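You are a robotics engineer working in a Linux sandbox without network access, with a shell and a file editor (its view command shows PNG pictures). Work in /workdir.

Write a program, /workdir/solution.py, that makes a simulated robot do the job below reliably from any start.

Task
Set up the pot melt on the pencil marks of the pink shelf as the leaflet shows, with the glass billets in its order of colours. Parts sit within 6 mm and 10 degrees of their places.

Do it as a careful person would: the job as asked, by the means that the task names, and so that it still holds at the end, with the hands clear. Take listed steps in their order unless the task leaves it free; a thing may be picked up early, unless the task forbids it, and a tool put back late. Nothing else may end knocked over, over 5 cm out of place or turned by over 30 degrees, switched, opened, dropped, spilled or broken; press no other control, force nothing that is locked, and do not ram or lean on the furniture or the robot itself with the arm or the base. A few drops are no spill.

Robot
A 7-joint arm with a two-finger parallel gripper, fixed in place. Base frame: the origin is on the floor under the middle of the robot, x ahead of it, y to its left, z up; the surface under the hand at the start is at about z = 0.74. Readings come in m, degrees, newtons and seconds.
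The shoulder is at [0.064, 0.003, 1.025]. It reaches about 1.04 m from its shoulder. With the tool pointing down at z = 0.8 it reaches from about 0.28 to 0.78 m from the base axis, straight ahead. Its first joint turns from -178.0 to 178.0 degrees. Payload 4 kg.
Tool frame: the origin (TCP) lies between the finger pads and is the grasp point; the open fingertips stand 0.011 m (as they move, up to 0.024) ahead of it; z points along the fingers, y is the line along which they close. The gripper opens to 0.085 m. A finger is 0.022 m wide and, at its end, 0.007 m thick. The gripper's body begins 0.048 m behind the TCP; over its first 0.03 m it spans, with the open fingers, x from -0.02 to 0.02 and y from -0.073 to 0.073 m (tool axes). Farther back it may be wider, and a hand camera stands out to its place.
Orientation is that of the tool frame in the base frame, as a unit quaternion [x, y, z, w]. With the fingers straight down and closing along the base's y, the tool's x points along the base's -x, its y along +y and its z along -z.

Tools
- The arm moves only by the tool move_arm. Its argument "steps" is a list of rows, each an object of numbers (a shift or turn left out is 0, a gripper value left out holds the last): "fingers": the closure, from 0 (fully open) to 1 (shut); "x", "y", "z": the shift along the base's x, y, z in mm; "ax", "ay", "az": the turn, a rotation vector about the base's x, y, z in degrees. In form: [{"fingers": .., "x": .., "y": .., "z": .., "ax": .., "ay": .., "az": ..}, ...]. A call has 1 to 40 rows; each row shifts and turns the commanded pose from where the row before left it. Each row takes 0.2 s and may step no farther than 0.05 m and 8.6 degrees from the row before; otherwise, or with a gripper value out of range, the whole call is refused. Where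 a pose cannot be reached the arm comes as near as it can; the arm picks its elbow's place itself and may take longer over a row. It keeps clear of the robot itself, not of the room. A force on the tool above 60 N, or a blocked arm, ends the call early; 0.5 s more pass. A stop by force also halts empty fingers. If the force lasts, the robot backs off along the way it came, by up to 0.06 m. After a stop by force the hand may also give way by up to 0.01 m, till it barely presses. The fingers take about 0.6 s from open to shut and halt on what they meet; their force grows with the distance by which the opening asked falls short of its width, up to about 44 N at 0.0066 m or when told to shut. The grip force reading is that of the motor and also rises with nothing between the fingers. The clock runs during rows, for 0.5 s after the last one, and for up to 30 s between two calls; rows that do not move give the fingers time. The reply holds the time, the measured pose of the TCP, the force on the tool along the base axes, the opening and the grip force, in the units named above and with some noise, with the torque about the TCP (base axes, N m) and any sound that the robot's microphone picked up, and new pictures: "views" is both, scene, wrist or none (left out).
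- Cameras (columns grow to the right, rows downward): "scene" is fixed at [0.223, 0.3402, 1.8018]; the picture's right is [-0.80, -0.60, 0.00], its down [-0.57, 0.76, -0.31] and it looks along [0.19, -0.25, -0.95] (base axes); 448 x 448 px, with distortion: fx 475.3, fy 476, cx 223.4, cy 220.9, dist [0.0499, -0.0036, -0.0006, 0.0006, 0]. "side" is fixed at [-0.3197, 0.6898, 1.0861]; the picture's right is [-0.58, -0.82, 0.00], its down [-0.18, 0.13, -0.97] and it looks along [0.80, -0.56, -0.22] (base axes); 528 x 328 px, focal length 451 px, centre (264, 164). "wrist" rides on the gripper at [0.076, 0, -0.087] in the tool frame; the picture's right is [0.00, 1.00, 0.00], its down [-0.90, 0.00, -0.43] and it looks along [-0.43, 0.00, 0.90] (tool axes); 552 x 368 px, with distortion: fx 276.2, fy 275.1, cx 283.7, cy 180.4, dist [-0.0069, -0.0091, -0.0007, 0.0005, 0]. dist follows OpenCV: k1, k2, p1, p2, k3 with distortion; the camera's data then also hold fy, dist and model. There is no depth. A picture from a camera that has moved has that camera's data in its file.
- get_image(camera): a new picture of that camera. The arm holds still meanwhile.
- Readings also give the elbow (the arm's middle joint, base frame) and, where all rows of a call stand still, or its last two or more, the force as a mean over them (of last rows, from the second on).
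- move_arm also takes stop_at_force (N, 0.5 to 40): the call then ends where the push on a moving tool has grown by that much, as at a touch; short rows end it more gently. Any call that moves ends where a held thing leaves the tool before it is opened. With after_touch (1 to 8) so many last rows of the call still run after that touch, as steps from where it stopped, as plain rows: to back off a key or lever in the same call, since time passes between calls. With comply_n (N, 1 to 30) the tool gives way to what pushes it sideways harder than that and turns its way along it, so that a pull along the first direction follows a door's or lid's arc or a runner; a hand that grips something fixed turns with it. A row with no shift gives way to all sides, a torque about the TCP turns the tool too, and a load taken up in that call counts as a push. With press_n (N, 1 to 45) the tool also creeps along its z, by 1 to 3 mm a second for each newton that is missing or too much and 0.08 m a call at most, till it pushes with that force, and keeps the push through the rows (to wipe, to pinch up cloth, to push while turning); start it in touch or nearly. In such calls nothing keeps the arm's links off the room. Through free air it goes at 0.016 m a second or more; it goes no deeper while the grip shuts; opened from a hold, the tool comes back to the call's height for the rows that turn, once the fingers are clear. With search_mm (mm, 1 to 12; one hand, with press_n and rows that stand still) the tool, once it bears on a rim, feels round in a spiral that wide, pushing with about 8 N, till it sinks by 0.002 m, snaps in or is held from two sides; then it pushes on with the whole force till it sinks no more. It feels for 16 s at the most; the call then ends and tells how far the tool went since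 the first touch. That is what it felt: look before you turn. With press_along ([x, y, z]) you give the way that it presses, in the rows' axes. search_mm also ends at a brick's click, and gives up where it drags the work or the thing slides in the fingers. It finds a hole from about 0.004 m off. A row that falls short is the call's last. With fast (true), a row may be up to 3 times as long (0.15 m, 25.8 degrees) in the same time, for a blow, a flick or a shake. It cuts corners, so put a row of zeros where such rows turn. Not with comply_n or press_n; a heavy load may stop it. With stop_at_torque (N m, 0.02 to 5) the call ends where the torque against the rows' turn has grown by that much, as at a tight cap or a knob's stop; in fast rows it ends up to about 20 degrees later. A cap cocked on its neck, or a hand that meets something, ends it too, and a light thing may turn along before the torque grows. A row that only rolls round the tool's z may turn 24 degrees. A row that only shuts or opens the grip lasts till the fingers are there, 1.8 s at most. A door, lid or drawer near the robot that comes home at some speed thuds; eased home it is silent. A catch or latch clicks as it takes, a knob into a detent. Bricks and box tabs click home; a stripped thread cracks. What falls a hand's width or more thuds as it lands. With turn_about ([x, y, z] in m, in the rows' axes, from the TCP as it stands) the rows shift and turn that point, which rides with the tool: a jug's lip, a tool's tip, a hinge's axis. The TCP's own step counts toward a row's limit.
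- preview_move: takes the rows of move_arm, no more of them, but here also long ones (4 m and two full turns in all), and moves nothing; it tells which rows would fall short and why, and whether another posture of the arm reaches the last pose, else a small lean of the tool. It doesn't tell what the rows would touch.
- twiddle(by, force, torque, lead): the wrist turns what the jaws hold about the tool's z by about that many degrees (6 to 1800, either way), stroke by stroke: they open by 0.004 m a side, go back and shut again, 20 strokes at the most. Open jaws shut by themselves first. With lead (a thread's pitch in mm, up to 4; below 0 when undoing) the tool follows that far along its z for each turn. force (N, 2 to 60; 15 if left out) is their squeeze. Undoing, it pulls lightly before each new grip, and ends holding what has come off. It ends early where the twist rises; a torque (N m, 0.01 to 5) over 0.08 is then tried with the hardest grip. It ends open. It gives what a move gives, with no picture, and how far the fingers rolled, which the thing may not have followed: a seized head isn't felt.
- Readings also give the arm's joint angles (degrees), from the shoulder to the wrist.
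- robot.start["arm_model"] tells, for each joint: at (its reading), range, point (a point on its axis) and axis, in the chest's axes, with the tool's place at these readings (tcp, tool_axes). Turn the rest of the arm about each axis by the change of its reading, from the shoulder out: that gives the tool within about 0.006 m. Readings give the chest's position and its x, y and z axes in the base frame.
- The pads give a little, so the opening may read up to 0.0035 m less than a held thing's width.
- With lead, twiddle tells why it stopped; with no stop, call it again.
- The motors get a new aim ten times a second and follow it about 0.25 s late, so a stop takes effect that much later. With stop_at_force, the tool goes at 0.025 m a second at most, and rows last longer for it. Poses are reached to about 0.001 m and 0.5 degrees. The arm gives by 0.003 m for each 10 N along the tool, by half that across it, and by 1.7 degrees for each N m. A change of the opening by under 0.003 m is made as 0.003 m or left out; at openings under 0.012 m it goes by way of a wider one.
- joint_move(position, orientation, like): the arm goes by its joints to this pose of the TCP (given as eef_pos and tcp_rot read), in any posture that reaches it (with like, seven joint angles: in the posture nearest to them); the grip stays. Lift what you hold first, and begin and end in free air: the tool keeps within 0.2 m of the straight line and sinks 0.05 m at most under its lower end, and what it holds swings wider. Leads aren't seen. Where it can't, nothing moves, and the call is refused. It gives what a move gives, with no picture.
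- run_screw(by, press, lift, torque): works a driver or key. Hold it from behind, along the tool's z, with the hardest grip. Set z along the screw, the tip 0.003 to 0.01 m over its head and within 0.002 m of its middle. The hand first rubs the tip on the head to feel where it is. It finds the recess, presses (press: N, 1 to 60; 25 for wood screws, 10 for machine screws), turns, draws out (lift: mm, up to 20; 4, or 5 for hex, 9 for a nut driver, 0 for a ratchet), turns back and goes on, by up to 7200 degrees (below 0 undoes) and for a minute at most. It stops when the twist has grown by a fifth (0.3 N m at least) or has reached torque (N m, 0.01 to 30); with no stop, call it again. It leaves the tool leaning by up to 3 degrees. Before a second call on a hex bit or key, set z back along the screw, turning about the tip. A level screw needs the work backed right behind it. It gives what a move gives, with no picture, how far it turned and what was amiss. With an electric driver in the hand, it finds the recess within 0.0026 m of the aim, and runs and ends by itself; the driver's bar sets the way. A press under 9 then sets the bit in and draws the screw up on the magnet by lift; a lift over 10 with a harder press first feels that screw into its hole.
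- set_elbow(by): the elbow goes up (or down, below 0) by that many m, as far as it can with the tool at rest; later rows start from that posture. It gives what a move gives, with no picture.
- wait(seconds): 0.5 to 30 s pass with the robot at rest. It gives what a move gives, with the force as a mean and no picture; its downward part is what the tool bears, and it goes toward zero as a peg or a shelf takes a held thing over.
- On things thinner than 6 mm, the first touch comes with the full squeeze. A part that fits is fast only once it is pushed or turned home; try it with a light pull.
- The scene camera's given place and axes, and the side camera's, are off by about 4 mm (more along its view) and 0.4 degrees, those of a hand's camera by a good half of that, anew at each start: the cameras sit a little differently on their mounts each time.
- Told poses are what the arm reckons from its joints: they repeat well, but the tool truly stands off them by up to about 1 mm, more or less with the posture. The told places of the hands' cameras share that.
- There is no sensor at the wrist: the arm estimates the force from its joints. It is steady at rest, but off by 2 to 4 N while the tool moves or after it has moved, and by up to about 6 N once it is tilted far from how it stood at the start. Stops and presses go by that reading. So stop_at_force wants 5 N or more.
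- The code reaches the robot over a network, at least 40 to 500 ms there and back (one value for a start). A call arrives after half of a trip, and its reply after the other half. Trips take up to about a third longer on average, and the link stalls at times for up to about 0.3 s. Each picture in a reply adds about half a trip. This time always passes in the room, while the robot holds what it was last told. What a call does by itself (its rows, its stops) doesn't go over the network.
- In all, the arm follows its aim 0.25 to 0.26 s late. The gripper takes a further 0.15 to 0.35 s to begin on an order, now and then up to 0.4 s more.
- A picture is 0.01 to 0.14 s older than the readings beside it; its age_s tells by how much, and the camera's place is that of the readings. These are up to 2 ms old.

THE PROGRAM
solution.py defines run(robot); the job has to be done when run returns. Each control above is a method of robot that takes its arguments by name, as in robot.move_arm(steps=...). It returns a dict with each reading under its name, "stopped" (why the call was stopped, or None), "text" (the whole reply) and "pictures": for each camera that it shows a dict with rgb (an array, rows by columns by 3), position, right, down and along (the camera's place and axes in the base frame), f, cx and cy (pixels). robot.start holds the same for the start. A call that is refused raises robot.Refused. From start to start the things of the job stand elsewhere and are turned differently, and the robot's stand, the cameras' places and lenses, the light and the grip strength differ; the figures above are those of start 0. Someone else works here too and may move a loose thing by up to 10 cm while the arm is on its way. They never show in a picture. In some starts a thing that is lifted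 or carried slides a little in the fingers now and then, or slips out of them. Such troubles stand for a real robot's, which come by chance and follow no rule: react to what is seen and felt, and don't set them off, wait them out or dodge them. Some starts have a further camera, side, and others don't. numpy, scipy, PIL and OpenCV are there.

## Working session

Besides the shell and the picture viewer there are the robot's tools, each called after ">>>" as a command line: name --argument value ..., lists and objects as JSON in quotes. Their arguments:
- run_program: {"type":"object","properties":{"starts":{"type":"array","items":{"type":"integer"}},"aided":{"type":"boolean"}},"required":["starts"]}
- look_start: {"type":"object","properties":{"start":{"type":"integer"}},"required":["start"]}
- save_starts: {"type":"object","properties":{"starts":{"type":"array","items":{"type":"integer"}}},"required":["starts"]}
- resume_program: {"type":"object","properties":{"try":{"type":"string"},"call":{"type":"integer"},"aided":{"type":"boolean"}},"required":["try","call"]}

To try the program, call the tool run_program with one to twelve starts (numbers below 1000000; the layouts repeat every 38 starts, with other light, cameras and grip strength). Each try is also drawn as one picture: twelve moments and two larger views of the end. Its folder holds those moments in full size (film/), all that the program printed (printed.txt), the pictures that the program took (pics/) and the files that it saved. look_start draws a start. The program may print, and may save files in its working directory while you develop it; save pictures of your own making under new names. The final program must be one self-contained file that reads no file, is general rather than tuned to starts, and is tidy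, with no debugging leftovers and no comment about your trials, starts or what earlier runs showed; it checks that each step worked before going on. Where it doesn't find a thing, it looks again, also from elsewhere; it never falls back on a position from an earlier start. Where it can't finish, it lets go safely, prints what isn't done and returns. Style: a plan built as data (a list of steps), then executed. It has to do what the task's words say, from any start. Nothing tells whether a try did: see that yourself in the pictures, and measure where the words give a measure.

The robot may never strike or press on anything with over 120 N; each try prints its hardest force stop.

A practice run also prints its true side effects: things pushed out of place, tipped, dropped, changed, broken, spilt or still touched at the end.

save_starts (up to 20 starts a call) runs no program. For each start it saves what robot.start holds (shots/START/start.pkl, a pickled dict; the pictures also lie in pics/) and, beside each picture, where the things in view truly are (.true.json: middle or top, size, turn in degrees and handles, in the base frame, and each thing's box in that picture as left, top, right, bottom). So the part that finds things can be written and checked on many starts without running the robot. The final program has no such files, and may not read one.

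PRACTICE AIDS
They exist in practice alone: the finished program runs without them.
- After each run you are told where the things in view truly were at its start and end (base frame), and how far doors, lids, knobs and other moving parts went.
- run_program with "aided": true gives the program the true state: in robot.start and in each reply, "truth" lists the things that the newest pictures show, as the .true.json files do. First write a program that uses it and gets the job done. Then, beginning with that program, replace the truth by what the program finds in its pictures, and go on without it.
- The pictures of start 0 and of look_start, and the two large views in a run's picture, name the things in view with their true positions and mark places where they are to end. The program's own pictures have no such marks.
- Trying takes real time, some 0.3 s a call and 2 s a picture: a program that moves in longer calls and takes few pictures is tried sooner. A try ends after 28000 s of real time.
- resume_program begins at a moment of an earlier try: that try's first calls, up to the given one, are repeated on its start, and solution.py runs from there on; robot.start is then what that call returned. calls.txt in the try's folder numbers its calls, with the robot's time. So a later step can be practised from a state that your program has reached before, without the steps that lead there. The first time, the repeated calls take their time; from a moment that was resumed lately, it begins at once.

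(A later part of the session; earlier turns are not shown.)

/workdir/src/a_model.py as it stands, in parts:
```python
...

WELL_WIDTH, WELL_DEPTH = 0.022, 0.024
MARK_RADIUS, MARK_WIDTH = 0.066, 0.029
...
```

```bash
cd /workdir; d=$(ls -d runs/* | tail -1); echo $d; cut -c1-220 $d/printed.txt | head -120
```

```text
runs/007_start0
   travel 0.0 1 19 0.0 [28.6, 22.3, 20.4, 102.6, -9.2, 56.8, -90.6] [  22.  102.    0.   56. -100.]
   travel 0.0 1 14 0.0 [11.2, 24.4, -3.8, 104.9, 2.4, 50.6, -2.3] [ 24. 105.   0.  51.  -0.]
   travel 0.0 1 14 0.0 [-7.3, 25.0, -29.3, 101.1, 14.0, 57.6, 86.4] [ 22. 102.   0.  56. 100.]
   travel 0.0 1 10 0.64 [-22.9, 35.7, -23.7, 94.9, 30.9, 29.5, 109.2] [ 33.  95.  -0.  27. 135.]
ring on the circle t 45.9 cost 0.1 room 0.009 0.0049 gap 0.020999999999999998 [  0.   0. -26.]
   travel 0.0 1 26 0.5 [43.9, 30.5, 2.9, 96.8, -1.4, 52.9, -24.5] [ 30.  97.   0.  53. -26.]
   grip 0.0036 40.3 [-1.2, 0.0, 0.9] [ 0.4 -1.1 -0.2]
   travel 0.87 1 12 0.0 [8.1, 33.3, 4.4, 109.5, -4.5, 37.2, 14.0] [ 33. 110.  -0.  37.   9.]
    hover inhand [-0.4 -0.2  1.6] tilt 0 gap 0.0036 [0.3, 0.7, -2.0]
    low inhand [0.1 0.2 0. ] tilt 1 gap 0.0036 [0.8, -1.2, -0.7]
   down free False [-0.4  0.3 -0.9] [2.1, -0.4, 0.7]
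   result [ 0.   1.  -0.5] 0.0 0
liner in the ring t 73.9 cost 2.07 room 0.009 0.0024 gap 0.022 [ 0.  0. 94.]
   travel 0.0 1 13 0.0 [-31.8, 20.4, -4.7, 109.0, 2.2, 50.7, 91.9] [ 20. 109.   0.  51.  94.]
   grip 0.0043 40.6 [-0.3, -0.2, 2.2] [ 0.7  0.4 -0.5]
   travel 0.0 1 15 0.0 [14.4, 26.8, 12.0, 109.5, -7.7, 44.3, 3.0] [ 27. 109.   0.  44.  -5.]
    hover inhand [-0.3  0.2  0.5] tilt 0 gap 0.0043 [0.0, -1.1, 0.5]
    low inhand [ 0.6  0.2 -0.1] tilt 0 gap 0.0043 [1.6, -1.1, 1.0]
   down free False [0.2 0.3 0.1] [0.5, -0.3, 2.2]
   result [0.  0.  0.5] 1.0 0
prop on square 1 t 102.3 cost 1.25 room 0.009 0.0068 gap 0.043 [-15.   2.  -7.]
   travel 0.0 1 5 0.0 [17.2, 17.7, 10.0, 117.5, -4.2, 60.0, 0.3] [ 18. 117.   1.  60.  -4.]
   grip 0.0248 43.9 [0.2, 0.4, 1.1] [ 0.   0.1 -0.2]
   travel 0.0 1 11 0.0 [31.6, 31.5, -6.7, 111.2, 20.6, 48.8, 37.2] [ 31. 112. -16.  48.  41.]
    hover inhand [ 0.3 -0.3 -0.7] tilt 0 gap 0.0248 [0.7, 1.3, 0.5]
    low inhand [0.4 0.  0.7] tilt 0 gap 0.0248 [0.9, 1.0, 1.6]
   down free False [ 0.1  0.3 -0.1] [0.9, -1.1, 2.3]
   result [1. 0. 0.] 0.0 0
prop on square 2 t 123.7 cost 0.42 room 0.009 0.0071 gap 0.043 [-5.  0. -1.]
   travel 0.0 1 10 0.0 [39.6, 15.0, -6.4, 119.0, 1.9, 51.4, -3.1] [ 14. 119.   0.  51.  -1.]
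   grip 0.0248 43.3 [0.0, -0.3, 1.9] [-0.2  0.6  0.2]
   travel 0.0 1 13 0.0 [2.8, 24.1, -11.0, 124.1, 16.5, 34.6, 62.7] [ 23. 125.  -9.  33.  71.]
    hover inhand [-0.7  0.4 -0. ] tilt 0 gap 0.0248 [0.7, -0.8, -1.0]
    low inhand [ 0.8 -0.1 -0.1] tilt 0 gap 0.0248 [0.9, 0.4, 0.8]
   down free False [-0.2 -0.3  0.3] [1.0, 1.0, 2.8]
   result [-1. -1.  0.] 0.0 0
prop on square 3 t 147.8 cost 0.0 room 0.009 0.0103 gap 0.043 [ 0.  0. 47.]
   travel 0.0 1 9 0.0 [26.8, 25.4, -19.9, 104.0, 10.8, 52.5, 36.1] [ 24. 105.   0.  52.  47.]
   grip 0.0248 44.4 [1.1, -0.4, 2.3] [-0.5 -0.1 -0.3]
   travel 0.0 1 11 0.0 [22.5, 39.7, 6.9, 91.2, -5.6, 49.3, -13.6] [ 40.  91.   0.  50. -18.]
    hover inhand [0.  0.2 0.5] tilt 0 gap 0.0248 [0.4, 0.7, -0.1]
    low inhand [-0.1  0.  -0.2] tilt 0 gap 0.0248 [1.2, -0.5, -1.0]
   down free False [-0.2 -0.4 -0.2] [-1.1, 0.8, 0.8]
   result [ 0. -1.  0.] 0.0 0
prop on square 4 t 172.0 cost 0.0 room 0.009 0.0111 gap 0.043 [ 0.  0. -8.]
   travel 0.0 1 8 0.0 [-3.9, 41.9, 12.0, 71.8, -8.3, 67.2, -2.2] [42. 72.  0. 67. -8.]
   grip 0.0248 43.7 [0.0, 0.2, 1.6] [-0.2  0.3  0.3]
   travel 0.0 1 5 0.0 [9.2, 37.2, 7.0, 96.3, -5.9, 46.7, 0.6] [37. 96.  0. 47. -5.]
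    hover inhand [ 0.3  0.  -0.3] tilt 0 gap 0.0248 [-1.5, -1.6, 1.3]
    low inhand [-0.3  0.4  0.8] tilt 0 gap 0.0248 [-0.4, 0.0, 0.0]
   down free False [ 0.1 -0.2 -0.3] [0.9, 1.6, 0.7]
   result [ 0. -1.  0.] 0.0 0
bar 1 on its props t 195.3 cost 0.0 room 0.009 0.012 gap 0.038 [  0.   0. -53.]
   travel 0.0 1 15 0.0 [52.5, 52.7, 7.3, 53.2, -5.8, 74.6, -49.7] [ 53.  53.   0.  74. -53.]
   grip 0.0202 44.0 [1.4, -0.3, 1.6] [-0.4  0.  -0.4]
   travel 0.0 1 11 0.0 [25.6, 29.6, 6.0, 104.0, -4.2, 46.9, -17.4] [ 30. 104.   0.  46. -22.]
    hover inhand [-0.6 -0.3  0.2] tilt 1 gap 0.0202 [-0.4, 0.5, 0.8]
    low inhand [ 0.1  0.5 -0.1] tilt 1 gap 0.0202 [0.0, -0.8, 0.6]
   down free False [-0.4  0.8 -0. ] [0.7, -0.7, 1.4]
   result [0. 1. 0.] 0.0 0
bar 2 on its props t 217.4 cost 0.0 room 0.009 0.012 gap 0.038 [ 0.  0. -3.]
   travel 0.0 1 7 0.0 [27.1, 53.8, 0.4, 50.8, -0.8, 75.4, -2.6] [54. 50.  0. 76. -3.]
   grip 0.0202 43.5 [0.0, -0.2, 1.8] [-0.3 -0.1  0.3]
   travel 0.87 1 11 0.0 [9.1, 26.5, 5.1, 109.7, -3.4, 43.8, -1.8] [ 27. 109.   0.  44.  -6.]
    hover inhand [-0.2 -0.1  0.5] tilt 0 gap 0.0202 [0.1, 0.3, 1.4]
    low inhand [ 0.1 -0.3  0.1] tilt 0 gap 0.0202 [0.3, -0.5, 1.2]
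   down free False [ 0.2  0.6 -0.4] [-1.3, -0.5, 2.1]
   result [ 0. -0.  0.] 0.0 0
crucible across the bars t 237.8 cost 0.0 room 0.009 0.012 gap 0.055999999999999994 [  0.   0. -80.]
   travel 0.0 1 11 0.0 [5.4, 33.5, 28.7, 95.0, -18.5, 56.3, -63.5] [ 32.  94.   0.  54. -80.]
   grip 0.0382 43.5 [0.8, 2.4, 1.3] [-0.1 -0.4 -0.6]
   travel 0.87 1 23 0.0 [-1.5, 28.4, -21.8, 105.7, 14.0, 48.7, 62.6] [ 26. 106.   0.  47.  76.]
    hover inhand [-0.4 -0.1  0.4] tilt 1 gap 0.0382 [0.6, 0.3, -0.8]
    low inhand [ 0.3 -0.3 -0.1] tilt 0 gap 0.0382 [-2.0, -0.9, -1.9]
   down free False [ 0.5  0.4 -0.1] [0.1, 0.3, -1.9]
   result [1. 0. 0.] 0.0 0
yellow billet in its well t 265.2 cost 0.0 room 0.009 0.0054 gap 0.036 [  0.   0. -10.]
   travel 0.0 1 13 0.0 [15.0, 42.6, -1.0, 68.5, 1.0, 69.0, -10.1] [ 43.  68.   0.  69. -10.]
   grip 0.018 43.4 [0.1, 0.1, 1.3] [ 0.   0.1 -0.1]
   travel 0.0 1 13 0.0 [26.6, 21.5, 25.1, 103.8, -10.4, 57.0, -87.4] [ 21. 103.   0.  56. -98.]
    hover inhand [0.6 0.1 0.1] tilt 0 gap 0.018 [1.1, -0.6, 0.3]
    low inhand [ 0.  -0.1 -0.2] tilt 0 gap 0.018 [0.8, -0.1, -1.7]
   down free False [-0.1 -0.7  1.2] [-0.7, -0.9, 1.4]
   result [0. 0. 1.] 0.0 0
red billet in its well t 291.1 cost 0.0 room 0.009 0.0054 gap 0.036 [ 0.  0. 39.]
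   travel 0.0 1 22 0.0 [-29.0, 44.8, 3.8, 64.2, -2.8, 71.3, 40.2] [45. 64.  0. 71. 39.]
   grip 0.018 43.6 [0.7, 0.0, 1.1] [-0.2  0.   0.6]
   travel 0.96 1 18 0.0 [-3.4, 23.0, -21.1, 101.6, 9.9, 57.2, 68.2] [ 21. 102.   0.  57.  78.]
    hover inhand [ 0.5 -0.2  0.4] tilt 1 gap 0.018 [0.6, 1.0, 0.5]
    low inhand [ 0.1  0.5 -0.2] tilt 1 gap 0.018 [0.2, 0.1, -0.4]
   down free False [ 0.1 -0.1  1.2] [0.8, -0.1, 3.2]
   result [ 0. -0.  1.] 0.0 0
white billet in its well t 318.7 cost 1.25 room 0.009 0.0054 gap 0.036 [-11. -11.  45.]
   travel 0.0 1 7 0.0 [1.8, 16.7, -9.9, 117.5, 11.9, 59.6, 23.0] [ 16. 118.  -9.  59.  26.]
   grip 0.018 43.9 [0.1, 0.4, 3.3] [-0.3  0.6 -0.1]
   travel 0.96 1 26 0.0 [8.5, 20.7, 5.9, 105.0, -20.6, 55.0, -80.9] [ 21. 104.  18.  55. -84.]
    hover inhand [ 0.7  0.  -0.5] tilt 0 gap 0.018 [-0.9, 1.1, 0.8]
    low inhand [ 0.  -0.3  0.6] tilt 1 gap 0.018 [-0.3, 0.0, 1.5]
   down free False [-0.1 -0.1  0.7] [-2.0, 0.7, 1.3]
   result [-1.  0.  1.] 0.0 0
teal billet in its well t 346.6 cost 0.0 room 0.009 0.0054 gap 0.036 [ 0.  0. 63.]
   travel 0.0 1 24 0.0 [-3.4, 44.4, -22.1, 68.3, 16.0, 70.2, 53.0] [42. 69.  0. 69. 63.]
   grip 0.018 43.6 [0.7, -0.2, 2.7] [ 0.5 -0.3 -0.2]
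   travel 0.9 1 7 0.0 [-2.8, 26.5, -31.3, 98.7, 15.7, 59.1, 56.0] [23. 99.  0. 58. 71.]
    hover inhand [ 0.5 -0.6 -0.1] tilt 0 gap 0.018 [-0.1, 0.4, -0.3]
    low inhand [-0.3  0.2  0.1] tilt 0 gap 0.018 [0.4, -0.9, 1.1]
   down free False [-0.   0.5  0.9] [0.2, 0.3, 3.1]
   result [0. 1. 1.] 0.0 0
   travel 0.0 1 10 0.0 [2.6, 18.1, -14.8, 94.1, 4.9, 68.3, -5.0] [17. 95.  0. 68.  0.]
end
                                                                                                                                                                                                                            
```

View /workdir/runs/007_start0/film.png

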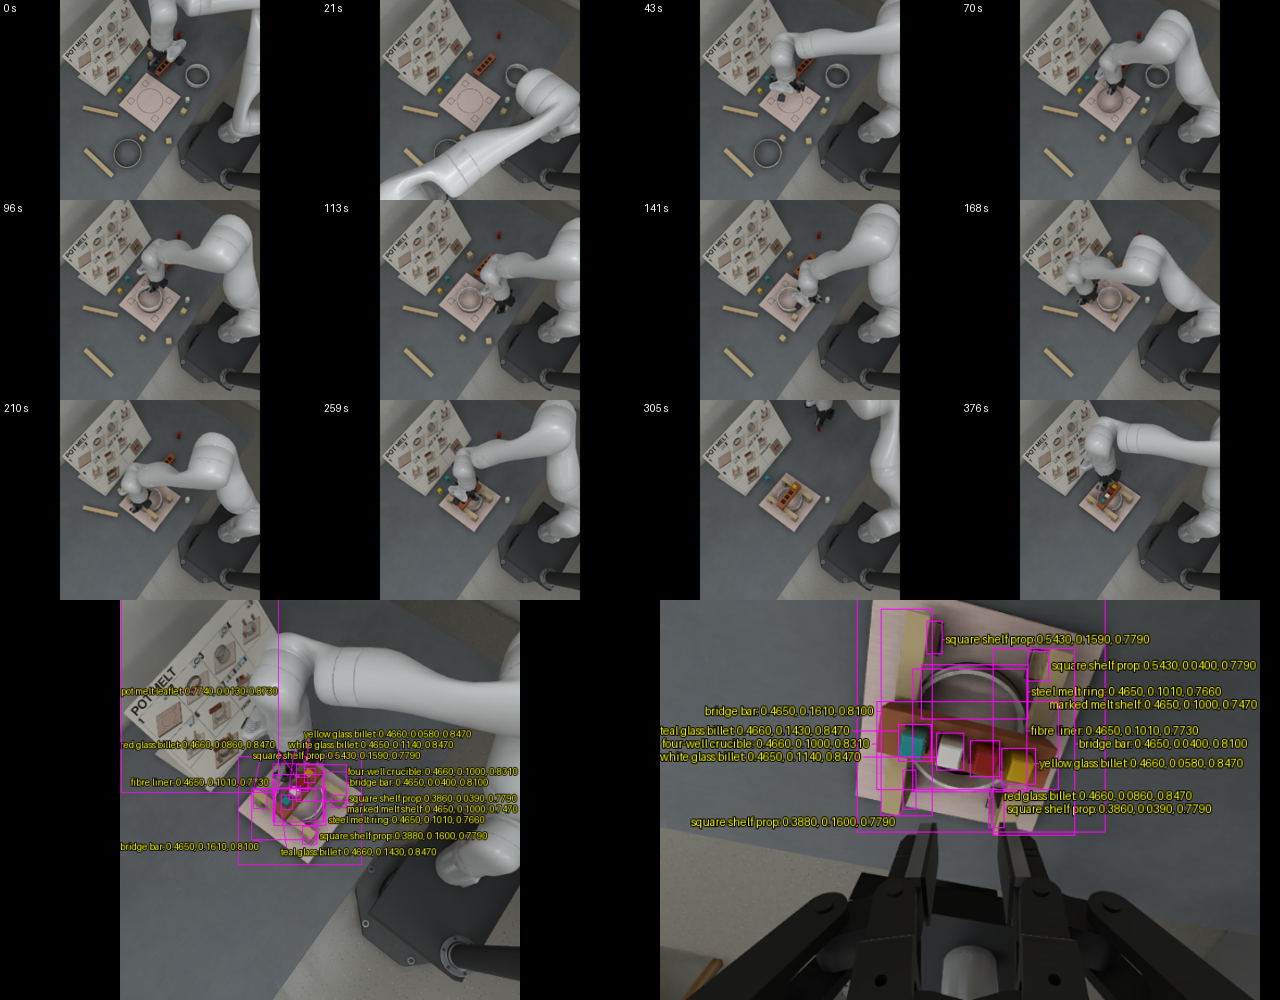

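```bash
cd /workdir; sed -i 's/WELL_WIDTH, WELL_DEPTH = 0.022, 0.024/WELL_WIDTH, WELL_DEPTH = 0.022, 0.023/' src/a_model.py; cat src/a_model.py src/c_arm.py src/d_aided.py > solution.py; du -sh runs/007_start0; df -h /workdir | tail -1
```

```text
78M	runs/007_start0
/dev/vda        252G  1.6G   80G   2% /
```

>>> run_program --starts '[2,3,5,10,14,17,21,23]' --aided true

```text
start 2: the program ran to its end; ended at 454 s after 316 calls; force stops 0; side effects: none; picture: runs/008_start2/film.png
truly, at the start (base frame, m): marked melt shelf middle [0.434, 0.362, 0.747], turned 152.0 degrees; steel melt ring middle [0.225, 0.55, 0.752], turned 14.0 degrees; fibre liner middle [0.58, 0.191, 0.759], turned -45.0 degrees; square shelf prop middle [0.178, 0.702, 0.765], turned 22.0 degrees; square shelf prop middle [0.369, 0.744, 0.765], turned -31.0 degrees; square shelf prop middle [0.578, 0.028, 0.765], turned -39.0 degrees; square shelf prop middle [0.667, 0.043, 0.765], turned 104.0 degrees; bridge bar middle [0.326, 0.618, 0.746], turned 48.0 degrees; bridge bar middle [0.359, 0.665, 0.746], turned 48.0 degrees; four-well crucible middle [0.757, 0.28, 0.755], turned -29.0 degrees; teal glass billet middle [0.903, 0.262, 0.764], turned -171.0 degrees; white glass billet middle [0.603, 0.475, 0.764], turned 29.0 degrees; red glass billet middle [0.648, 0.132, 0.764], turned 90.0 degrees; yellow glass billet middle [0.653, 0.274, 0.764], turned 92.0 degrees
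truly, at the end (base frame, m): marked melt shelf middle [0.434, 0.362, 0.747], turned 152.0 degrees; steel melt ring middle [0.434, 0.362, 0.766], turned -138.0 degrees; fibre liner middle [0.435, 0.362, 0.773], turned -168.0 degrees; square shelf prop middle [0.451, 0.264, 0.779], turned -28.0 degrees; square shelf prop middle [0.345, 0.321, 0.779], turned -118.0 degrees; square shelf prop middle [0.523, 0.403, 0.779], turned -28.0 degrees; square shelf prop middle [0.418, 0.459, 0.779], turned 152.0 degrees; bridge bar middle [0.487, 0.334, 0.81], turned -28.0 degrees; bridge bar middle [0.381, 0.39, 0.81], turned 151.0 degrees; four-well crucible middle [0.434, 0.362, 0.831], turned -28.0 degrees; teal glass billet middle [0.471, 0.343, 0.847], turned -28.0 degrees; white glass billet middle [0.446, 0.355, 0.847], turned -28.0 degrees; red glass billet middle [0.422, 0.369, 0.847], turned 61.0 degrees; yellow glass billet middle [0.397, 0.381, 0.847], turned 152.0 degrees; pot melt leaflet middle [0.654, 0.666, 0.873], turned -35.0 degrees
0.0181 33.6 [0.5, 1.0, -0.3] [-0.2  0.7 -0.2]
   travel 0.0 1 10 0.0 [72.3, 38.9, 47.0, 82.8, -24.7, 67.6, -51.7] [ 33.  82.  -5.  64. -76.]
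    hover inhand [-0.8  0.7 -0.6] tilt 1 gap 0.0181 [-0.3, 0.4, 1.0]
    low inhand [ 0.2 -0.9  0.4] tilt 1 gap 0.0181 [0.0, -0.2, -0.3]
   down free False [0.4 0.3 0.1] [-0.3, 0.2, 0.5]
   result [-0.4 -0.4  0. ] 0.0 0
teal billet in its well t 419.2 cost 4.25 room 0.009 0.006 gap 0.036 [35. -5. -8.]
   travel 0.0 1 15 0.0 [32.7, 56.3, 29.5, 59.3, -29.1, 35.4, 5.5] [ 54.  58. -12.  33. -20.]
   grip 0.0181 34.8 [0.6, 1.3, 0.3] [ 0.3  0.5 -0.5]
   travel 0.0 1 22 0.57 [19.1, 52.1, -10.9, 56.7, -20.0, 92.4, 127.2] [ 52.  56.  27.  95. 131.]
    hover inhand [-0.7  0.1  0.3] tilt 0 gap 0.0181 [0.4, 1.6, -0.4]
    low inhand [ 0.3 -0.7 -0.8] tilt 0 gap 0.0181 [-1.7, 2.5, -1.9]
   down free False [0.4 0.6 0.5] [0.1, 1.5, 0.4]
   result [-0.1  0.7  0. ] 0.0 0
   travel 0.0 1 16 0.39 [56.6, 31.3, 21.8, 74.1, -11.3, 76.5, 8.9] [31. 73.  0. 76.  0.]
end

start 3: the program ran to its end; ended at 442 s after 329 calls; force stops 0; side effects: none; picture: runs/008_start3/film.png
truly, at the start (base frame, m): marked melt shelf middle [0.263, 0.506, 0.747], turned -43.0 degrees; steel melt ring middle [0.109, 0.669, 0.752], turned -59.0 degrees; fibre liner middle [0.428, 0.357, 0.759], turned 109.0 degrees; square shelf prop middle [0.008, 0.606, 0.765], turned -1.0 degrees; square shelf prop middle [0.259, 0.723, 0.765], turned -82.0 degrees; square shelf prop middle [0.535, 0.242, 0.765], turned 33.0 degrees; square shelf prop middle [0.551, 0.311, 0.765], turned -87.0 degrees; bridge bar middle [-0.078, 0.755, 0.746], turned 18.0 degrees; bridge bar middle [0.144, 0.791, 0.746], turned 42.0 degrees; four-well crucible middle [0.624, 0.454, 0.755], turned -131.0 degrees; teal glass billet middle [0.392, 0.632, 0.764], turned 102.0 degrees; white glass billet middle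 [0.425, 0.61, 0.764], turned -128.0 degrees; red glass billet middle [0.413, 0.173, 0.764], turned -93.0 degrees; yellow glass billet middle [0.365, 0.251, 0.764], turned 38.0 degrees
truly, at the end (base frame, m): marked melt shelf middle [0.263, 0.506, 0.747], turned -43.0 degrees; steel melt ring middle [0.262, 0.506, 0.766], turned -46.0 degrees; fibre liner middle [0.262, 0.507, 0.773], turned 65.0 degrees; square shelf prop middle [0.254, 0.409, 0.779], turned -43.0 degrees; square shelf prop middle [0.36, 0.522, 0.779], turned -43.0 degrees; square shelf prop middle [0.166, 0.491, 0.779], turned -43.0 degrees; square shelf prop middle [0.273, 0.605, 0.779], turned -43.0 degrees; bridge bar middle [0.219, 0.547, 0.81], turned -43.0 degrees; bridge bar middle [0.307, 0.465, 0.81], turned 137.0 degrees; four-well crucible middle [0.263, 0.506, 0.831], turned -43.0 degrees; teal glass billet middle [0.233, 0.535, 0.847], turned 137.0 degrees; white glass billet middle [0.252, 0.516, 0.847], turned 47.0 degrees; red glass billet middle [0.274, 0.497, 0.847], turned 47.0 degrees; yellow glass billet middle [0.294, 0.477, 0.847], turned -43.0 degrees; pot melt leaflet middle [0.51, 0.709, 0.873], turned -43.0 degrees
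  grip 0.0181 20.4 [0.0, 0.5, 0.4] [-1.   0.1  0.2]
   travel 0.93 0.42 37 0.86 [50.0, 42.8, -37.6, 73.2, 26.1, 72.0, 48.9] [38. 74.  0. 69. 68.]
    hover inhand [-1.8  0.5 -0.4] tilt 0 gap 0.0181 [-0.8, -0.1, -0.4]
    low inhand [ 0.2 -0.2  0.4] tilt 0 gap 0.0181 [-0.4, 0.1, -0.3]
   down free False [-0.4 -0.  -0.2] [-0.7, 0.0, 0.5]
   result [-0.8  0.5  0. ] 0.0 0
teal billet in its well t 410.0 cost 0.53 room 0.009 0.0064 gap 0.036 [ 4.  3. 40.]
   travel 0.0 1 7 0.29 [54.3, 63.7, -27.8, 28.3, 21.7, 86.7, 35.1] [62. 29.  3. 86. 42.]
   grip 0.0181 20.7 [-0.5, 0.8, 1.1] [-0.2 -0.1  0.8]
   travel 0.9 1 8 0.35 [49.5, 43.8, -39.2, 72.1, 22.9, 70.2, 49.8] [38. 73.  5. 67. 69.]
    hover inhand [ 0.5 -0.8 -0.3] tilt 0 gap 0.0181 [-0.3, 0.6, 0.1]
    low inhand [-0.4  0.6  0.6] tilt 0 gap 0.0181 [-0.1, 1.6, -0.3]
   down free False [-0.2  0.3 -0.3] [0.3, -0.1, 1.6]
   result [0.7 0.4 0. ] 0.0 0
   travel 0.0 1 9 0.0 [56.9, 36.2, -21.5, 66.7, 12.7, 79.3, -8.8] [34. 67.  0. 78.  0.]
end

start 5: the program ran to its end; ended at 464 s after 322 calls; force stops 0; side effects: none; picture: runs/008_start5/film.png
truly, at the start (base frame, m): marked melt shelf middle [0.364, 0.506, 0.747], turned -45.0 degrees; steel melt ring middle [0.115, 0.593, 0.752], turned -48.0 degrees; fibre liner middle [0.564, 0.337, 0.759], turned -56.0 degrees; square shelf prop middle [0.31, 0.35, 0.765], turned -111.0 degrees; square shelf prop middle [0.209, 0.643, 0.765], turned -16.0 degrees; square shelf prop middle [0.462, 0.187, 0.765], turned -176.0 degrees; square shelf prop middle [0.663, 0.571, 0.765], turned 79.0 degrees; bridge bar middle [0.205, 0.737, 0.746], turned 46.0 degrees; bridge bar middle [0.306, 0.771, 0.746], turned -142.0 degrees; four-well crucible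 middle [0.707, 0.218, 0.755], turned 8.0 degrees; teal glass billet middle [0.602, 0.096, 0.764], turned -27.0 degrees; white glass billet middle [0.437, 0.302, 0.764], turned -53.0 degrees; red glass billet middle [0.527, 0.468, 0.764], turned -54.0 degrees; yellow glass billet middle [0.542, 0.53, 0.764], turned -78.0 degrees
truly, at the end (base frame, m): marked melt shelf middle [0.364, 0.506, 0.747], turned -45.0 degrees; steel melt ring middle [0.364, 0.506, 0.766], turned -45.0 degrees; fibre liner middle [0.363, 0.507, 0.773], turned -45.0 degrees; square shelf prop middle [0.267, 0.493, 0.779], turned -45.0 degrees; square shelf prop middle [0.376, 0.604, 0.779], turned -46.0 degrees; square shelf prop middle [0.35, 0.408, 0.779], turned 135.0 degrees; square shelf prop middle [0.462, 0.518, 0.779], turned 134.0 degrees; bridge bar middle [0.322, 0.549, 0.81], turned -45.0 degrees; bridge bar middle [0.408, 0.465, 0.81], turned 135.0 degrees; four-well crucible middle [0.364, 0.507, 0.831], turned 135.0 degrees; teal glass billet middle [0.335, 0.538, 0.847], turned 45.0 degrees; white glass billet middle [0.354, 0.517, 0.847], turned 44.0 degrees; red glass billet middle [0.374, 0.497, 0.847], turned 44.0 degrees; yellow glass billet middle [0.394, 0.478, 0.847], turned -46.0 degrees; pot melt leaflet middle [0.475, 0.805, 0.873], turned -45.0 degrees
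.]
   grip 0.0181 36.2 [-0.5, -2.4, 0.5] [ 0.1 -0.5  0. ]
   travel 0.0 0.42 19 0.0 [48.2, 46.7, -26.6, 61.0, 19.3, 76.3, 63.0] [44. 62.  0. 74. 75.]
    hover inhand [-0.6  0.3 -0.8] tilt 1 gap 0.0181 [-1.2, -1.9, 0.2]
    low inhand [-0.  -0.2  0.1] tilt 0 gap 0.0181 [-0.6, -1.2, 0.3]
   down free True [0.1 0.3 0.4] [-0.2, -3.1, 5.3]
   result [-0.1  0.1  0. ] 1.0 0
teal billet in its well t 426.8 cost 0.0 room 0.009 0.0064 gap 0.036 [ 0.  0. 53.]
   travel 0.0 1 14 0.0 [4.0, 39.7, -10.6, 75.1, 7.2, 65.9, 48.2] [39. 76.  0. 66. 53.]
   grip 0.0181 35.7 [-0.2, -2.4, 0.5] [-0.1  0.1  0.9]
   travel 0.0 0.42 20 0.0 [50.0, 48.5, -30.7, 58.6, 23.2, 78.1, 58.3] [45. 59.  0. 76. 72.]
    hover inhand [-0.5 -0.5  0. ] tilt 1 gap 0.0181 [0.1, -2.4, 0.2]
    low inhand [ 0.1  0.1 -0. ] tilt 0 gap 0.0181 [-0.6, -2.1, -0.4]
   down free False [0.5 0.5 0. ] [-0.7, -1.8, 1.5]
   result [0.7 1.3 0. ] 0.0 0
   travel 0.0 1 10 0.0 [52.3, 42.0, -14.9, 54.7, 9.8, 84.1, -5.5] [41. 55.  0. 84. -0.]
end

start 10: the program ran to its end; ended at 430 s after 324 calls; force stops 0; side effects: none; picture: runs/008_start10/film.png
truly, at the start (base frame, m): marked melt shelf middle [0.433, 0.025, 0.747], turned -178.0 degrees; steel melt ring middle [0.436, 0.294, 0.752], turned -143.0 degrees; fibre liner middle [0.33, -0.235, 0.759], turned 42.0 degrees; square shelf prop middle [0.261, 0.288, 0.765], turned -12.0 degrees; square shelf prop middle [0.704, 0.335, 0.765], turned -23.0 degrees; square shelf prop middle [0.498, -0.271, 0.765], turned 116.0 degrees; square shelf prop middle [0.615, -0.354, 0.765], turned -9.0 degrees; bridge bar middle [0.425, 0.473, 0.746], turned -65.0 degrees; bridge bar middle [0.58, 0.337, 0.746], turned 15.0 degrees; four-well crucible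 middle [0.62, -0.223, 0.755], turned 156.0 degrees; teal glass billet middle [0.515, -0.144, 0.764], turned 59.0 degrees; white glass billet middle [0.491, -0.195, 0.764], turned -121.0 degrees; red glass billet middle [0.268, -0.073, 0.764], turned -41.0 degrees; yellow glass billet middle [0.462, -0.139, 0.764], turned 58.0 degrees; pot melt leaflet middle [0.75, 0.057, 0.873], turned -87.0 degrees
truly, at the end (base frame, m): marked melt shelf middle [0.433, 0.025, 0.747], turned -178.0 degrees; steel melt ring middle [0.433, 0.025, 0.766], turned -17.0 degrees; fibre liner middle [0.434, 0.024, 0.773], turned -7.0 degrees; square shelf prop middle [0.49, 0.105, 0.779], turned 2.0 degrees; square shelf prop middle [0.376, -0.055, 0.779], turned -178.0 degrees; square shelf prop middle [0.37, 0.101, 0.779], turned -178.0 degrees; square shelf prop middle [0.497, -0.051, 0.779], turned 2.0 degrees; bridge bar middle [0.493, 0.028, 0.81], turned 2.0 degrees; bridge bar middle [0.374, 0.022, 0.81], turned 2.0 degrees; four-well crucible middle [0.433, 0.025, 0.831], turned -178.0 degrees; teal glass billet middle [0.475, 0.027, 0.847], turned 92.0 degrees; white glass billet middle [0.448, 0.026, 0.847], turned -88.0 degrees; red glass billet middle [0.42, 0.024, 0.847], turned 2.0 degrees; yellow glass billet middle [0.391, 0.024, 0.847], turned 2.0 degrees; pot melt leaflet middle [0.75, 0.057, 0.873], turned -87.0 degrees
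5 39.8 [-2.6, -1.0, -0.8] [-0.5  0.7 -0.8]
   travel 0.0 1 7 0.0 [10.6, 18.0, 8.8, 107.6, -3.1, 54.5, 1.8] [ 18. 107.   0.  55.  -2.]
    hover inhand [-0.9 -0.4  0.5] tilt 1 gap 0.0181 [-0.6, -0.5, -0.5]
    low inhand [ 0.7  0.  -0.3] tilt 0 gap 0.0181 [-1.7, -1.1, -0.1]
   down free False [ 0.7  0.4 -0.3] [-1.8, -1.5, 0.4]
   result [1.  0.5 0. ] 0.0 0
teal billet in its well t 400.7 cost 0.0 room 0.009 0.0064 gap 0.036 [  0.   0. -13.]
   travel 0.0 1 6 0.0 [-5.6, 30.4, 18.0, 92.5, -10.1, 58.6, -4.6] [ 30.  92.   0.  58. -13.]
   grip 0.0181 39.6 [-1.8, 0.1, 0.3] [-0.3  0.2  0.6]
   travel 0.0 1 6 0.0 [8.5, 21.4, 7.1, 102.0, -3.4, 57.0, 2.2] [ 21. 102.   0.  57.  -2.]
    hover inhand [ 0.5 -0.1 -0.4] tilt 0 gap 0.0181 [0.1, -0.9, -0.2]
    low inhand [-0.7  0.   0.6] tilt 0 gap 0.0181 [-1.4, -1.1, -0.8]
   down free False [-0.6 -0.  -0.3] [-1.4, -0.5, 0.8]
   result [0.  0.5 0. ] 0.0 0
   travel 0.0 1 2 0.0 [10.2, 11.7, 8.0, 102.3, -2.0, 66.1, 2.4] [ 12. 102.   0.  66.  -0.]
end

start 14: the program ran to its end; ended at 532 s after 342 calls; force stops 0; side effects: none; picture: runs/008_start14/film.png
truly, at the start (base frame, m): marked melt shelf middle [0.462, 0.345, 0.747], turned -46.0 degrees; steel melt ring middle [0.24, 0.468, 0.752], turned -31.0 degrees; fibre liner middle [0.572, 0.055, 0.759], turned -68.0 degrees; square shelf prop middle [0.175, 0.377, 0.765], turned 137.0 degrees; square shelf prop middle [0.175, 0.595, 0.765], turned -150.0 degrees; square shelf prop middle [0.694, 0.109, 0.765], turned -125.0 degrees; square shelf prop middle [0.648, -0.037, 0.765], turned 65.0 degrees; bridge bar middle [0.333, 0.553, 0.746], turned 50.0 degrees; bridge bar middle [0.489, 0.552, 0.746], turned -136.0 degrees; four-well crucible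 middle [0.78, 0.205, 0.755], turned 113.0 degrees; teal glass billet middle [0.617, 0.228, 0.764], turned -45.0 degrees; white glass billet middle [0.824, 0.061, 0.764], turned -37.0 degrees; red glass billet middle [0.512, 0.171, 0.764], turned -61.0 degrees; yellow glass billet middle [0.767, 0.102, 0.764], turned 107.0 degrees
truly, at the end (base frame, m): marked melt shelf middle [0.462, 0.345, 0.747], turned -46.0 degrees; steel melt ring middle [0.463, 0.346, 0.766], turned -55.0 degrees; fibre liner middle [0.464, 0.346, 0.773], turned -42.0 degrees; square shelf prop middle [0.364, 0.334, 0.779], turned 134.0 degrees; square shelf prop middle [0.447, 0.248, 0.779], turned 134.0 degrees; square shelf prop middle [0.56, 0.356, 0.779], turned -46.0 degrees; square shelf prop middle [0.476, 0.442, 0.779], turned 134.0 degrees; bridge bar middle [0.421, 0.388, 0.81], turned -46.0 degrees; bridge bar middle [0.504, 0.302, 0.81], turned -46.0 degrees; four-well crucible middle [0.463, 0.345, 0.831], turned 134.0 degrees; teal glass billet middle [0.435, 0.375, 0.847], turned 44.0 degrees; white glass billet middle [0.453, 0.355, 0.847], turned -46.0 degrees; red glass billet middle [0.474, 0.335, 0.847], turned 44.0 degrees; yellow glass billet middle [0.493, 0.315, 0.847], turned 133.0 degrees; pot melt leaflet middle [0.651, 0.58, 0.873], turned -46.0 degrees
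  grip 0.018 24.8 [-1.8, 0.7, 1.3] [-0.2 -0.1  0.1]
   travel 0.0 0.42 22 0.27 [74.3, 40.0, 36.8, 79.4, -3.1, 66.8, -89.0] [  37.   78.  -21.   70. -108.]
    hover inhand [-1.  -0.3  4.6] tilt 1 gap 0.018 [-2.0, -0.2, 0.1]
    low inhand [-0.3 -0.6 -0.8] tilt 1 gap 0.018 [-2.0, 1.1, -0.7]
   down free False [0.1 0.  0.5] [-1.3, 1.2, 3.1]
   result [-0.3 -0.1  0. ] 0.0 0
teal billet in its well t 488.8 cost 0.0 room 0.009 0.0064 gap 0.036 [ 0.  0. 23.]
   travel 0.0 1 17 0.0 [24.7, 46.0, 5.4, 61.6, -3.8, 72.8, 25.2] [46. 62.  0. 72. 23.]
   grip 0.018 24.8 [-2.3, -0.4, 0.1] [0.1 0.2 0.3]
   travel 0.0 0.42 19 0.0 [34.4, 36.7, -18.5, 77.9, 11.7, 67.5, 79.8] [35. 79.  0. 66. 89.]
    hover inhand [-0.5  0.2  0.6] tilt 0 gap 0.018 [-0.3, -2.1, 2.0]
    low inhand [ 0.3 -0.3 -0.8] tilt 1 gap 0.018 [-1.5, -0.4, 1.2]
   down free False [ 0.9 -0.3  0.4] [-3.1, 0.5, 1.9]
   result [ 1.2 -0.2  0. ] 0.0 0
   travel 0.0 1 13 0.0 [42.1, 32.1, 3.0, 70.9, -1.9, 77.1, 1.7] [32. 71.  0. 77.  0.]
end

start 17: the program ran to its end; ended at 395 s after 321 calls; force stops 0; side effects: none; picture: runs/008_start17/film.png
truly, at the start (base frame, m): marked melt shelf middle [0.437, 0.307, 0.747], turned 132.0 degrees; steel melt ring middle [0.286, 0.476, 0.752], turned -64.0 degrees; fibre liner middle [0.528, 0.097, 0.759], turned -35.0 degrees; square shelf prop middle [0.163, 0.535, 0.765], turned -47.0 degrees; square shelf prop middle [0.406, 0.73, 0.765], turned -169.0 degrees; square shelf prop middle [0.781, 0.296, 0.765], turned -32.0 degrees; square shelf prop middle [0.745, 0.227, 0.765], turned 115.0 degrees; bridge bar middle [0.364, 0.576, 0.746], turned 44.0 degrees; bridge bar middle [0.414, 0.646, 0.746], turned -131.0 degrees; four-well crucible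 middle [0.686, 0.358, 0.755], turned -62.0 degrees; teal glass billet middle [0.599, 0.215, 0.764], turned -66.0 degrees; white glass billet middle [0.642, 0.191, 0.764], turned 71.0 degrees; red glass billet middle [0.628, 0.046, 0.764], turned -98.0 degrees; yellow glass billet middle [0.563, 0.413, 0.764], turned 33.0 degrees
truly, at the end (base frame, m): marked melt shelf middle [0.437, 0.307, 0.747], turned 132.0 degrees; steel melt ring middle [0.436, 0.307, 0.766], turned -67.0 degrees; fibre liner middle [0.436, 0.307, 0.773], turned -147.0 degrees; square shelf prop middle [0.535, 0.315, 0.779], turned -48.0 degrees; square shelf prop middle [0.338, 0.3, 0.779], turned -48.0 degrees; square shelf prop middle [0.419, 0.209, 0.779], turned -138.0 degrees; square shelf prop middle [0.455, 0.404, 0.779], turned 132.0 degrees; bridge bar middle [0.477, 0.263, 0.81], turned -48.0 degrees; bridge bar middle [0.397, 0.352, 0.81], turned -48.0 degrees; four-well crucible middle [0.438, 0.308, 0.831], turned -48.0 degrees; teal glass billet middle [0.465, 0.276, 0.847], turned -138.0 degrees; white glass billet middle [0.448, 0.298, 0.847], turned -137.0 degrees; red glass billet middle [0.429, 0.319, 0.847], turned -138.0 degrees; yellow glass billet middle [0.41, 0.339, 0.847], turned -48.0 degrees; pot melt leaflet middle [0.708, 0.612, 0.873], turned -41.0 degrees
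 grip 0.0183 34.7 [-2.3, -1.1, 1.1] [-0.2 -0.3  1. ]
   travel 0.0 0.42 26 0.0 [40.4, 29.8, 4.7, 87.8, -2.7, 62.6, 96.9] [30. 88.  0. 62. 94.]
    hover inhand [ 1.9 -1.1 -0.6] tilt 1 gap 0.018 [-0.4, -0.9, 0.6]
    low inhand [-0.   0.5  0.1] tilt 1 gap 0.018 [-1.5, -1.1, -0.3]
   down free False [0.7 0.4 0.2] [-1.2, -0.9, 0.8]
   result [0.6 0.4 0. ] 1.0 0
teal billet in its well t 364.8 cost 0.0 room 0.009 0.0064 gap 0.036 [0. 0. 2.]
   travel 0.0 1 14 0.0 [35.6, 44.7, 28.7, 68.4, -21.1, 72.0, 16.5] [43. 68.  0. 69.  2.]
   grip 0.018 35.3 [-1.9, 0.6, -1.6] [-1.   0.4 -0.5]
   travel 0.0 0.42 18 0.0 [64.2, 36.8, 50.3, 88.3, -29.4, 69.0, -56.8] [ 30.  87.   0.  63. -82.]
    hover inhand [-0.5  0.6 -0.5] tilt 1 gap 0.018 [-0.6, -0.1, -1.3]
    low inhand [ 1.2 -0.2  0.2] tilt 1 gap 0.018 [-1.8, -0.5, 0.5]
   down free False [-0.2 -0.9 -0.1] [-1.5, -0.7, 1.8]
   result [-1.1 -0.8  0. ] 0.0 0
   travel 0.0 1 12 0.0 [57.6, 27.6, 29.7, 81.8, -13.8, 74.2, 12.1] [26. 81.  0. 73. -0.]
end

start 21: the program ran to its end; ended at 408 s after 316 calls; force stops 0; side effects: none; picture: runs/008_start21/film.png
truly, at the start (base frame, m): marked melt shelf middle [0.388, 0.414, 0.747], turned -42.0 degrees; steel melt ring middle [0.182, 0.527, 0.752], turned -114.0 degrees; fibre liner middle [0.527, 0.151, 0.759], turned -37.0 degrees; square shelf prop middle [0.052, 0.65, 0.765], turned -29.0 degrees; square shelf prop middle [-0.011, 0.632, 0.765], turned -64.0 degrees; square shelf prop middle [0.728, 0.087, 0.765], turned -63.0 degrees; square shelf prop middle [0.618, 0.013, 0.765], turned 44.0 degrees; bridge bar middle [0.219, 0.808, 0.746], turned -44.0 degrees; bridge bar middle [0.351, 0.793, 0.746], turned 168.0 degrees; four-well crucible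 middle [0.742, 0.197, 0.755], turned -76.0 degrees; teal glass billet middle [0.443, 0.082, 0.764], turned -145.0 degrees; white glass billet middle [0.33, 0.566, 0.764], turned 46.0 degrees; red glass billet middle [0.54, 0.354, 0.764], turned -34.0 degrees; yellow glass billet middle [0.596, 0.353, 0.764], turned -150.0 degrees; pot melt leaflet middle [0.608, 0.593, 0.873], turned -44.0 degrees
truly, at the end (base frame, m): marked melt shelf middle [0.388, 0.414, 0.747], turned -42.0 degrees; steel melt ring middle [0.388, 0.414, 0.766], turned 48.0 degrees; fibre liner middle [0.389, 0.415, 0.773], turned -42.0 degrees; square shelf prop middle [0.395, 0.512, 0.779], turned -42.0 degrees; square shelf prop middle [0.381, 0.316, 0.779], turned -42.0 degrees; square shelf prop middle [0.485, 0.432, 0.779], turned -42.0 degrees; square shelf prop middle [0.291, 0.396, 0.779], turned 138.0 degrees; bridge bar middle [0.343, 0.454, 0.81], turned 138.0 degrees; bridge bar middle [0.433, 0.374, 0.81], turned 138.0 degrees; four-well crucible middle [0.388, 0.414, 0.831], turned 137.0 degrees; teal glass billet middle [0.357, 0.443, 0.847], turned 47.0 degrees; white glass billet middle [0.378, 0.425, 0.847], turned 47.0 degrees; red glass billet middle [0.398, 0.404, 0.847], turned 47.0 degrees; yellow glass billet middle [0.419, 0.386, 0.847], turned -43.0 degrees; pot melt leaflet middle [0.608, 0.593, 0.873], turned -44.0 degrees
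rip 0.018 31.8 [-0.3, 0.0, 0.2] [-0.4  0.3  0.3]
   travel 0.0 0.42 13 0.0 [34.4, 39.8, -34.0, 77.3, 22.3, 69.8, 67.2] [35. 79.  0. 66. 84.]
    hover inhand [ 0.4 -0.4  0.1] tilt 1 gap 0.018 [-0.5, -0.1, -0.9]
    low inhand [ 0.   0.2 -0.1] tilt 0 gap 0.018 [1.3, -0.6, -0.3]
   down free False [-0.5  1.3  0.2] [-1.0, 0.8, -0.3]
   result [0.2 1.5 0. ] 0.0 0
teal billet in its well t 369.6 cost 0.0 room 0.009 0.0064 gap 0.036 [  0.   0. -67.]
   travel 0.0 1 23 0.0 [22.1, 20.5, 13.4, 109.0, -6.0, 51.3, -60.6] [ 20. 108.   0.  51. -67.]
   grip 0.018 32.3 [0.0, 0.7, 1.4] [-0.9  0.4 -0.4]
   travel 0.0 0.42 25 0.0 [35.8, 40.8, -36.9, 77.0, 24.6, 70.0, 62.5] [35. 78.  0. 67. 81.]
    hover inhand [-0.3  0.1 -0.7] tilt 0 gap 0.018 [0.0, 1.4, -0.2]
    low inhand [ 0.4 -0.2  0.3] tilt 0 gap 0.018 [-1.1, 0.0, 0.0]
   down free False [-0.1  0.4  0.2] [1.0, -0.7, 0.9]
   result [-0.3  0.4  0. ] 0.0 0
   travel 0.0 1 11 0.0 [42.1, 33.4, -17.1, 70.6, 9.7, 77.6, -7.0] [32. 71.  0. 77.  0.]
end

start 23: the program ran to its end; ended at 406 s after 320 calls; force stops 0; side effects: none; picture: runs/008_start23/film.png
truly, at the start (base frame, m): marked melt shelf middle [0.443, -0.007, 0.747], turned -88.0 degrees; steel melt ring middle [0.483, 0.233, 0.752], turned -72.0 degrees; fibre liner middle [0.35, -0.217, 0.759], turned -89.0 degrees; square shelf prop middle [0.566, 0.383, 0.765], turned 87.0 degrees; square shelf prop middle [0.491, 0.375, 0.765], turned 120.0 degrees; square shelf prop middle [0.61, -0.275, 0.765], turned -118.0 degrees; square shelf prop middle [0.541, -0.239, 0.765], turned 103.0 degrees; bridge bar middle [0.635, -0.043, 0.746], turned -179.0 degrees; bridge bar middle [0.314, 0.241, 0.746], turned -13.0 degrees; four-well crucible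 middle [0.758, -0.304, 0.755], turned 57.0 degrees; teal glass billet middle [0.605, -0.198, 0.764], turned 87.0 degrees; white glass billet middle [0.484, -0.275, 0.764], turned -42.0 degrees; red glass billet middle [0.503, -0.353, 0.764], turned -22.0 degrees; yellow glass billet middle [0.402, -0.313, 0.764], turned -29.0 degrees; pot melt leaflet middle [0.796, 0.01, 0.873], turned -95.0 degrees
truly, at the end (base frame, m): marked melt shelf middle [0.443, -0.007, 0.747], turned -88.0 degrees; steel melt ring middle [0.443, -0.007, 0.766], turned -88.0 degrees; fibre liner middle [0.443, -0.008, 0.773], turned -88.0 degrees; square shelf prop middle [0.523, -0.064, 0.779], turned 92.0 degrees; square shelf prop middle [0.367, -0.07, 0.779], turned 92.0 degrees; square shelf prop middle [0.519, 0.056, 0.779], turned -87.0 degrees; square shelf prop middle [0.363, 0.05, 0.779], turned 92.0 degrees; bridge bar middle [0.445, -0.067, 0.81], turned -88.0 degrees; bridge bar middle [0.441, 0.053, 0.81], turned -88.0 degrees; four-well crucible middle [0.444, -0.007, 0.831], turned 92.0 degrees; teal glass billet middle [0.443, 0.034, 0.847], turned 2.0 degrees; white glass billet middle [0.444, 0.008, 0.847], turned 2.0 degrees; red glass billet middle [0.445, -0.022, 0.847], turned 2.0 degrees; yellow glass billet middle [0.446, -0.049, 0.847], turned 92.0 degrees; pot melt leaflet middle [0.796, 0.01, 0.873], turned -95.0 degrees
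179 25.6 [-2.5, -0.7, 1.1] [-0.6  0.  -0.4]
   travel 0.96 1 13 0.0 [-17.0, 19.5, -22.9, 107.2, 8.8, 55.1, 82.2] [ 18. 108.   0.  54.  91.]
    hover inhand [ 0.2  0.3 -0.2] tilt 0 gap 0.0179 [-1.2, -1.9, -0.3]
    low inhand [-0.3 -0.2  0.1] tilt 0 gap 0.0179 [-1.6, -0.7, 0.6]
   down free False [0.3 0.1 0.4] [-1.4, -1.2, 0.6]
   result [0.5 1.  0. ] 0.0 0
teal billet in its well t 370.7 cost 0.0 room 0.009 0.0064 gap 0.036 [ 0.  0. 17.]
   travel 0.0 1 13 0.0 [-18.7, 42.8, 3.1, 67.9, -2.5, 69.4, 19.1] [43. 68.  0. 69. 17.]
   grip 0.0182 26.0 [-0.5, 0.1, 1.4] [ 0.   0.5 -0.2]
   travel 0.96 1 21 0.0 [20.3, 18.0, 19.7, 108.4, -7.4, 54.8, -84.9] [ 18. 108.   0.  55. -93.]
    hover inhand [ 0.7 -0.4  0.2] tilt 2 gap 0.0179 [-1.9, -0.4, 1.7]
    low inhand [-0.7 -0.6  0. ] tilt 2 gap 0.0179 [-0.6, 0.2, 0.7]
   down free False [-0.1 -0.1  0.1] [-1.3, 0.4, 1.6]
   result [ 0.5 -1.   0. ] 0.0 0
   travel 0.0 1 13 0.0 [5.2, 12.9, 7.9, 100.7, -1.9, 66.5, 2.5] [ 13. 101.   0.  66.  -0.]
end
```

```bash
cd /workdir; for d in runs/008_*; do echo == $d; grep -E "MOVED|SETBACK|Traceback" $d/printed.txt | cut -c1-200; python3 - $d <<'E'
import sys,re,numpy as np
lab=''
for l in open(sys.argv[1]+'/printed.txt'):
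    if ' cost ' in l: lab=l.strip()[:110]
    m=re.search(r'inhand \[(.*?)\] tilt (\d+)',l)
    if m and (np.abs(np.array(m[1].split(),float)).max()>2.2 or int(m[2])>2): print('  ',lab,'|',l.strip()[:70])
    m=re.search(r'result \[(.*?)\] (\S+) (\d+)',l)
    if m and (np.abs(np.array(m[1].split(),float)).max()>2 or int(m[3])>0 or float(m[2])>2): print('  ',lab,'|',l.strip())
E
done
```

```text
== runs/008_start10
== runs/008_start14
   travel 0.0 1 7 0.0 SETBACK the move was stopped: stopped in row 5: the held thing left the tool; the commanded pose is now the measured one time_s: 72.8 | eef_pos: [0.4358, 0.3608, 0.8226] | tcp_ro
  MOVED steel ring [0.241 0.467 0.753] [0.338 0.428 0.762] tilt 9 t 75.8
  MOVED fibre liner [0.463 0.346 0.796] [0.464 0.346 0.773] tilt 0 t 141.5
   ring on the circle t 75.8 cost 0.1 room 0.009 0.0049 gap 0.020999999999999998 [  0.   0. -57.] | hover inhand [1.5 0.3 8.9] tilt 4 gap 0.0032 [-1.3, -0.5, -1.6]
   ring on the circle t 75.8 cost 0.1 room 0.009 0.0049 gap 0.020999999999999998 [  0.   0. -57.] | low inhand [0.1 0.7 7.3] tilt 0 gap 0.0032 [-4.2, -7.0, 9.2]
   liner in the ring t 108.7 cost 2.07 room 0.009 0.0024 gap 0.022 [ 0.  0. 22.] | result [1.  0.  0.5] 3.0 0
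   prop on square 3 t 202.6 cost 0.0 room 0.009 0.0095 gap 0.043 [  0.   0. -21.] | hover inhand [0.4 0.4 3.2] tilt 0 gap 0.0248 [-0.7, 1.1, -1.0]
   crucible across the bars t 340.1 cost 4.21 room 0.009 0.012 gap 0.055999999999999994 [  5.   1. -83.] | hover inhand [0.6 0.7 0.3] tilt 3 gap 0.0389 [-3.3, -1.5, -0.5]
   crucible across the bars t 340.1 cost 4.21 room 0.009 0.012 gap 0.055999999999999994 [  5.   1. -83.] | low inhand [ 0.9 -0.1  0. ] tilt 4 gap 0.0389 [-1.7, -1.0, -3.3]
   white billet in its well t 448.4 cost 2.09 room 0.009 0.0064 gap 0.036 [ 15. -13. -42.] | hover inhand [-1.  -0.3  4.6] tilt 1 gap 0.018 [-2.0, -0.2, 0.1]
== runs/008_start17
== runs/008_start2
== runs/008_start21
== runs/008_start23
  MOVED fibre liner [ 0.442 -0.008  0.798] [ 0.443 -0.008  0.773] tilt 0 t 100.9
== runs/008_start3
  MOVED fibre liner [0.262 0.506 0.797] [0.262 0.506 0.773] tilt 0 t 102.5
   ring on the circle t 47.9 cost 0.1 room 0.009 0.0049 gap 0.020999999999999998 [  0.   0. -51.] | hover inhand [-0.9  0.5  7.1] tilt 1 gap 0.0035 [0.6, 0.8, -2.0]
   ring on the circle t 47.9 cost 0.1 room 0.009 0.0049 gap 0.020999999999999998 [  0.   0. -51.] | result [-1.   0.  -0.5] 3.0 0
   crucible across the bars t 279.4 cost 0.54 room 0.0082 0.012 gap 0.055999999999999994 [ 5.  1. 10.] | hover inhand [-1.1  0.   5.1] tilt 0 gap 0.0381 [-0.7, 1.0, -3.7]
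== runs/008_start5
   bar 2 on its props t 269.6 cost 6.36 room 0.009 0.012 gap 0.038 [15. 14. 57.] | hover inhand [1.6 0.  0.7] tilt 5 gap 0.0205 [-0.4, -1.3, -0.8]
   bar 2 on its props t 269.6 cost 6.36 room 0.009 0.012 gap 0.038 [15. 14. 57.] | low inhand [1.4 0.5 0.8] tilt 5 gap 0.0205 [-0.4, -2.4, 0.0]
```

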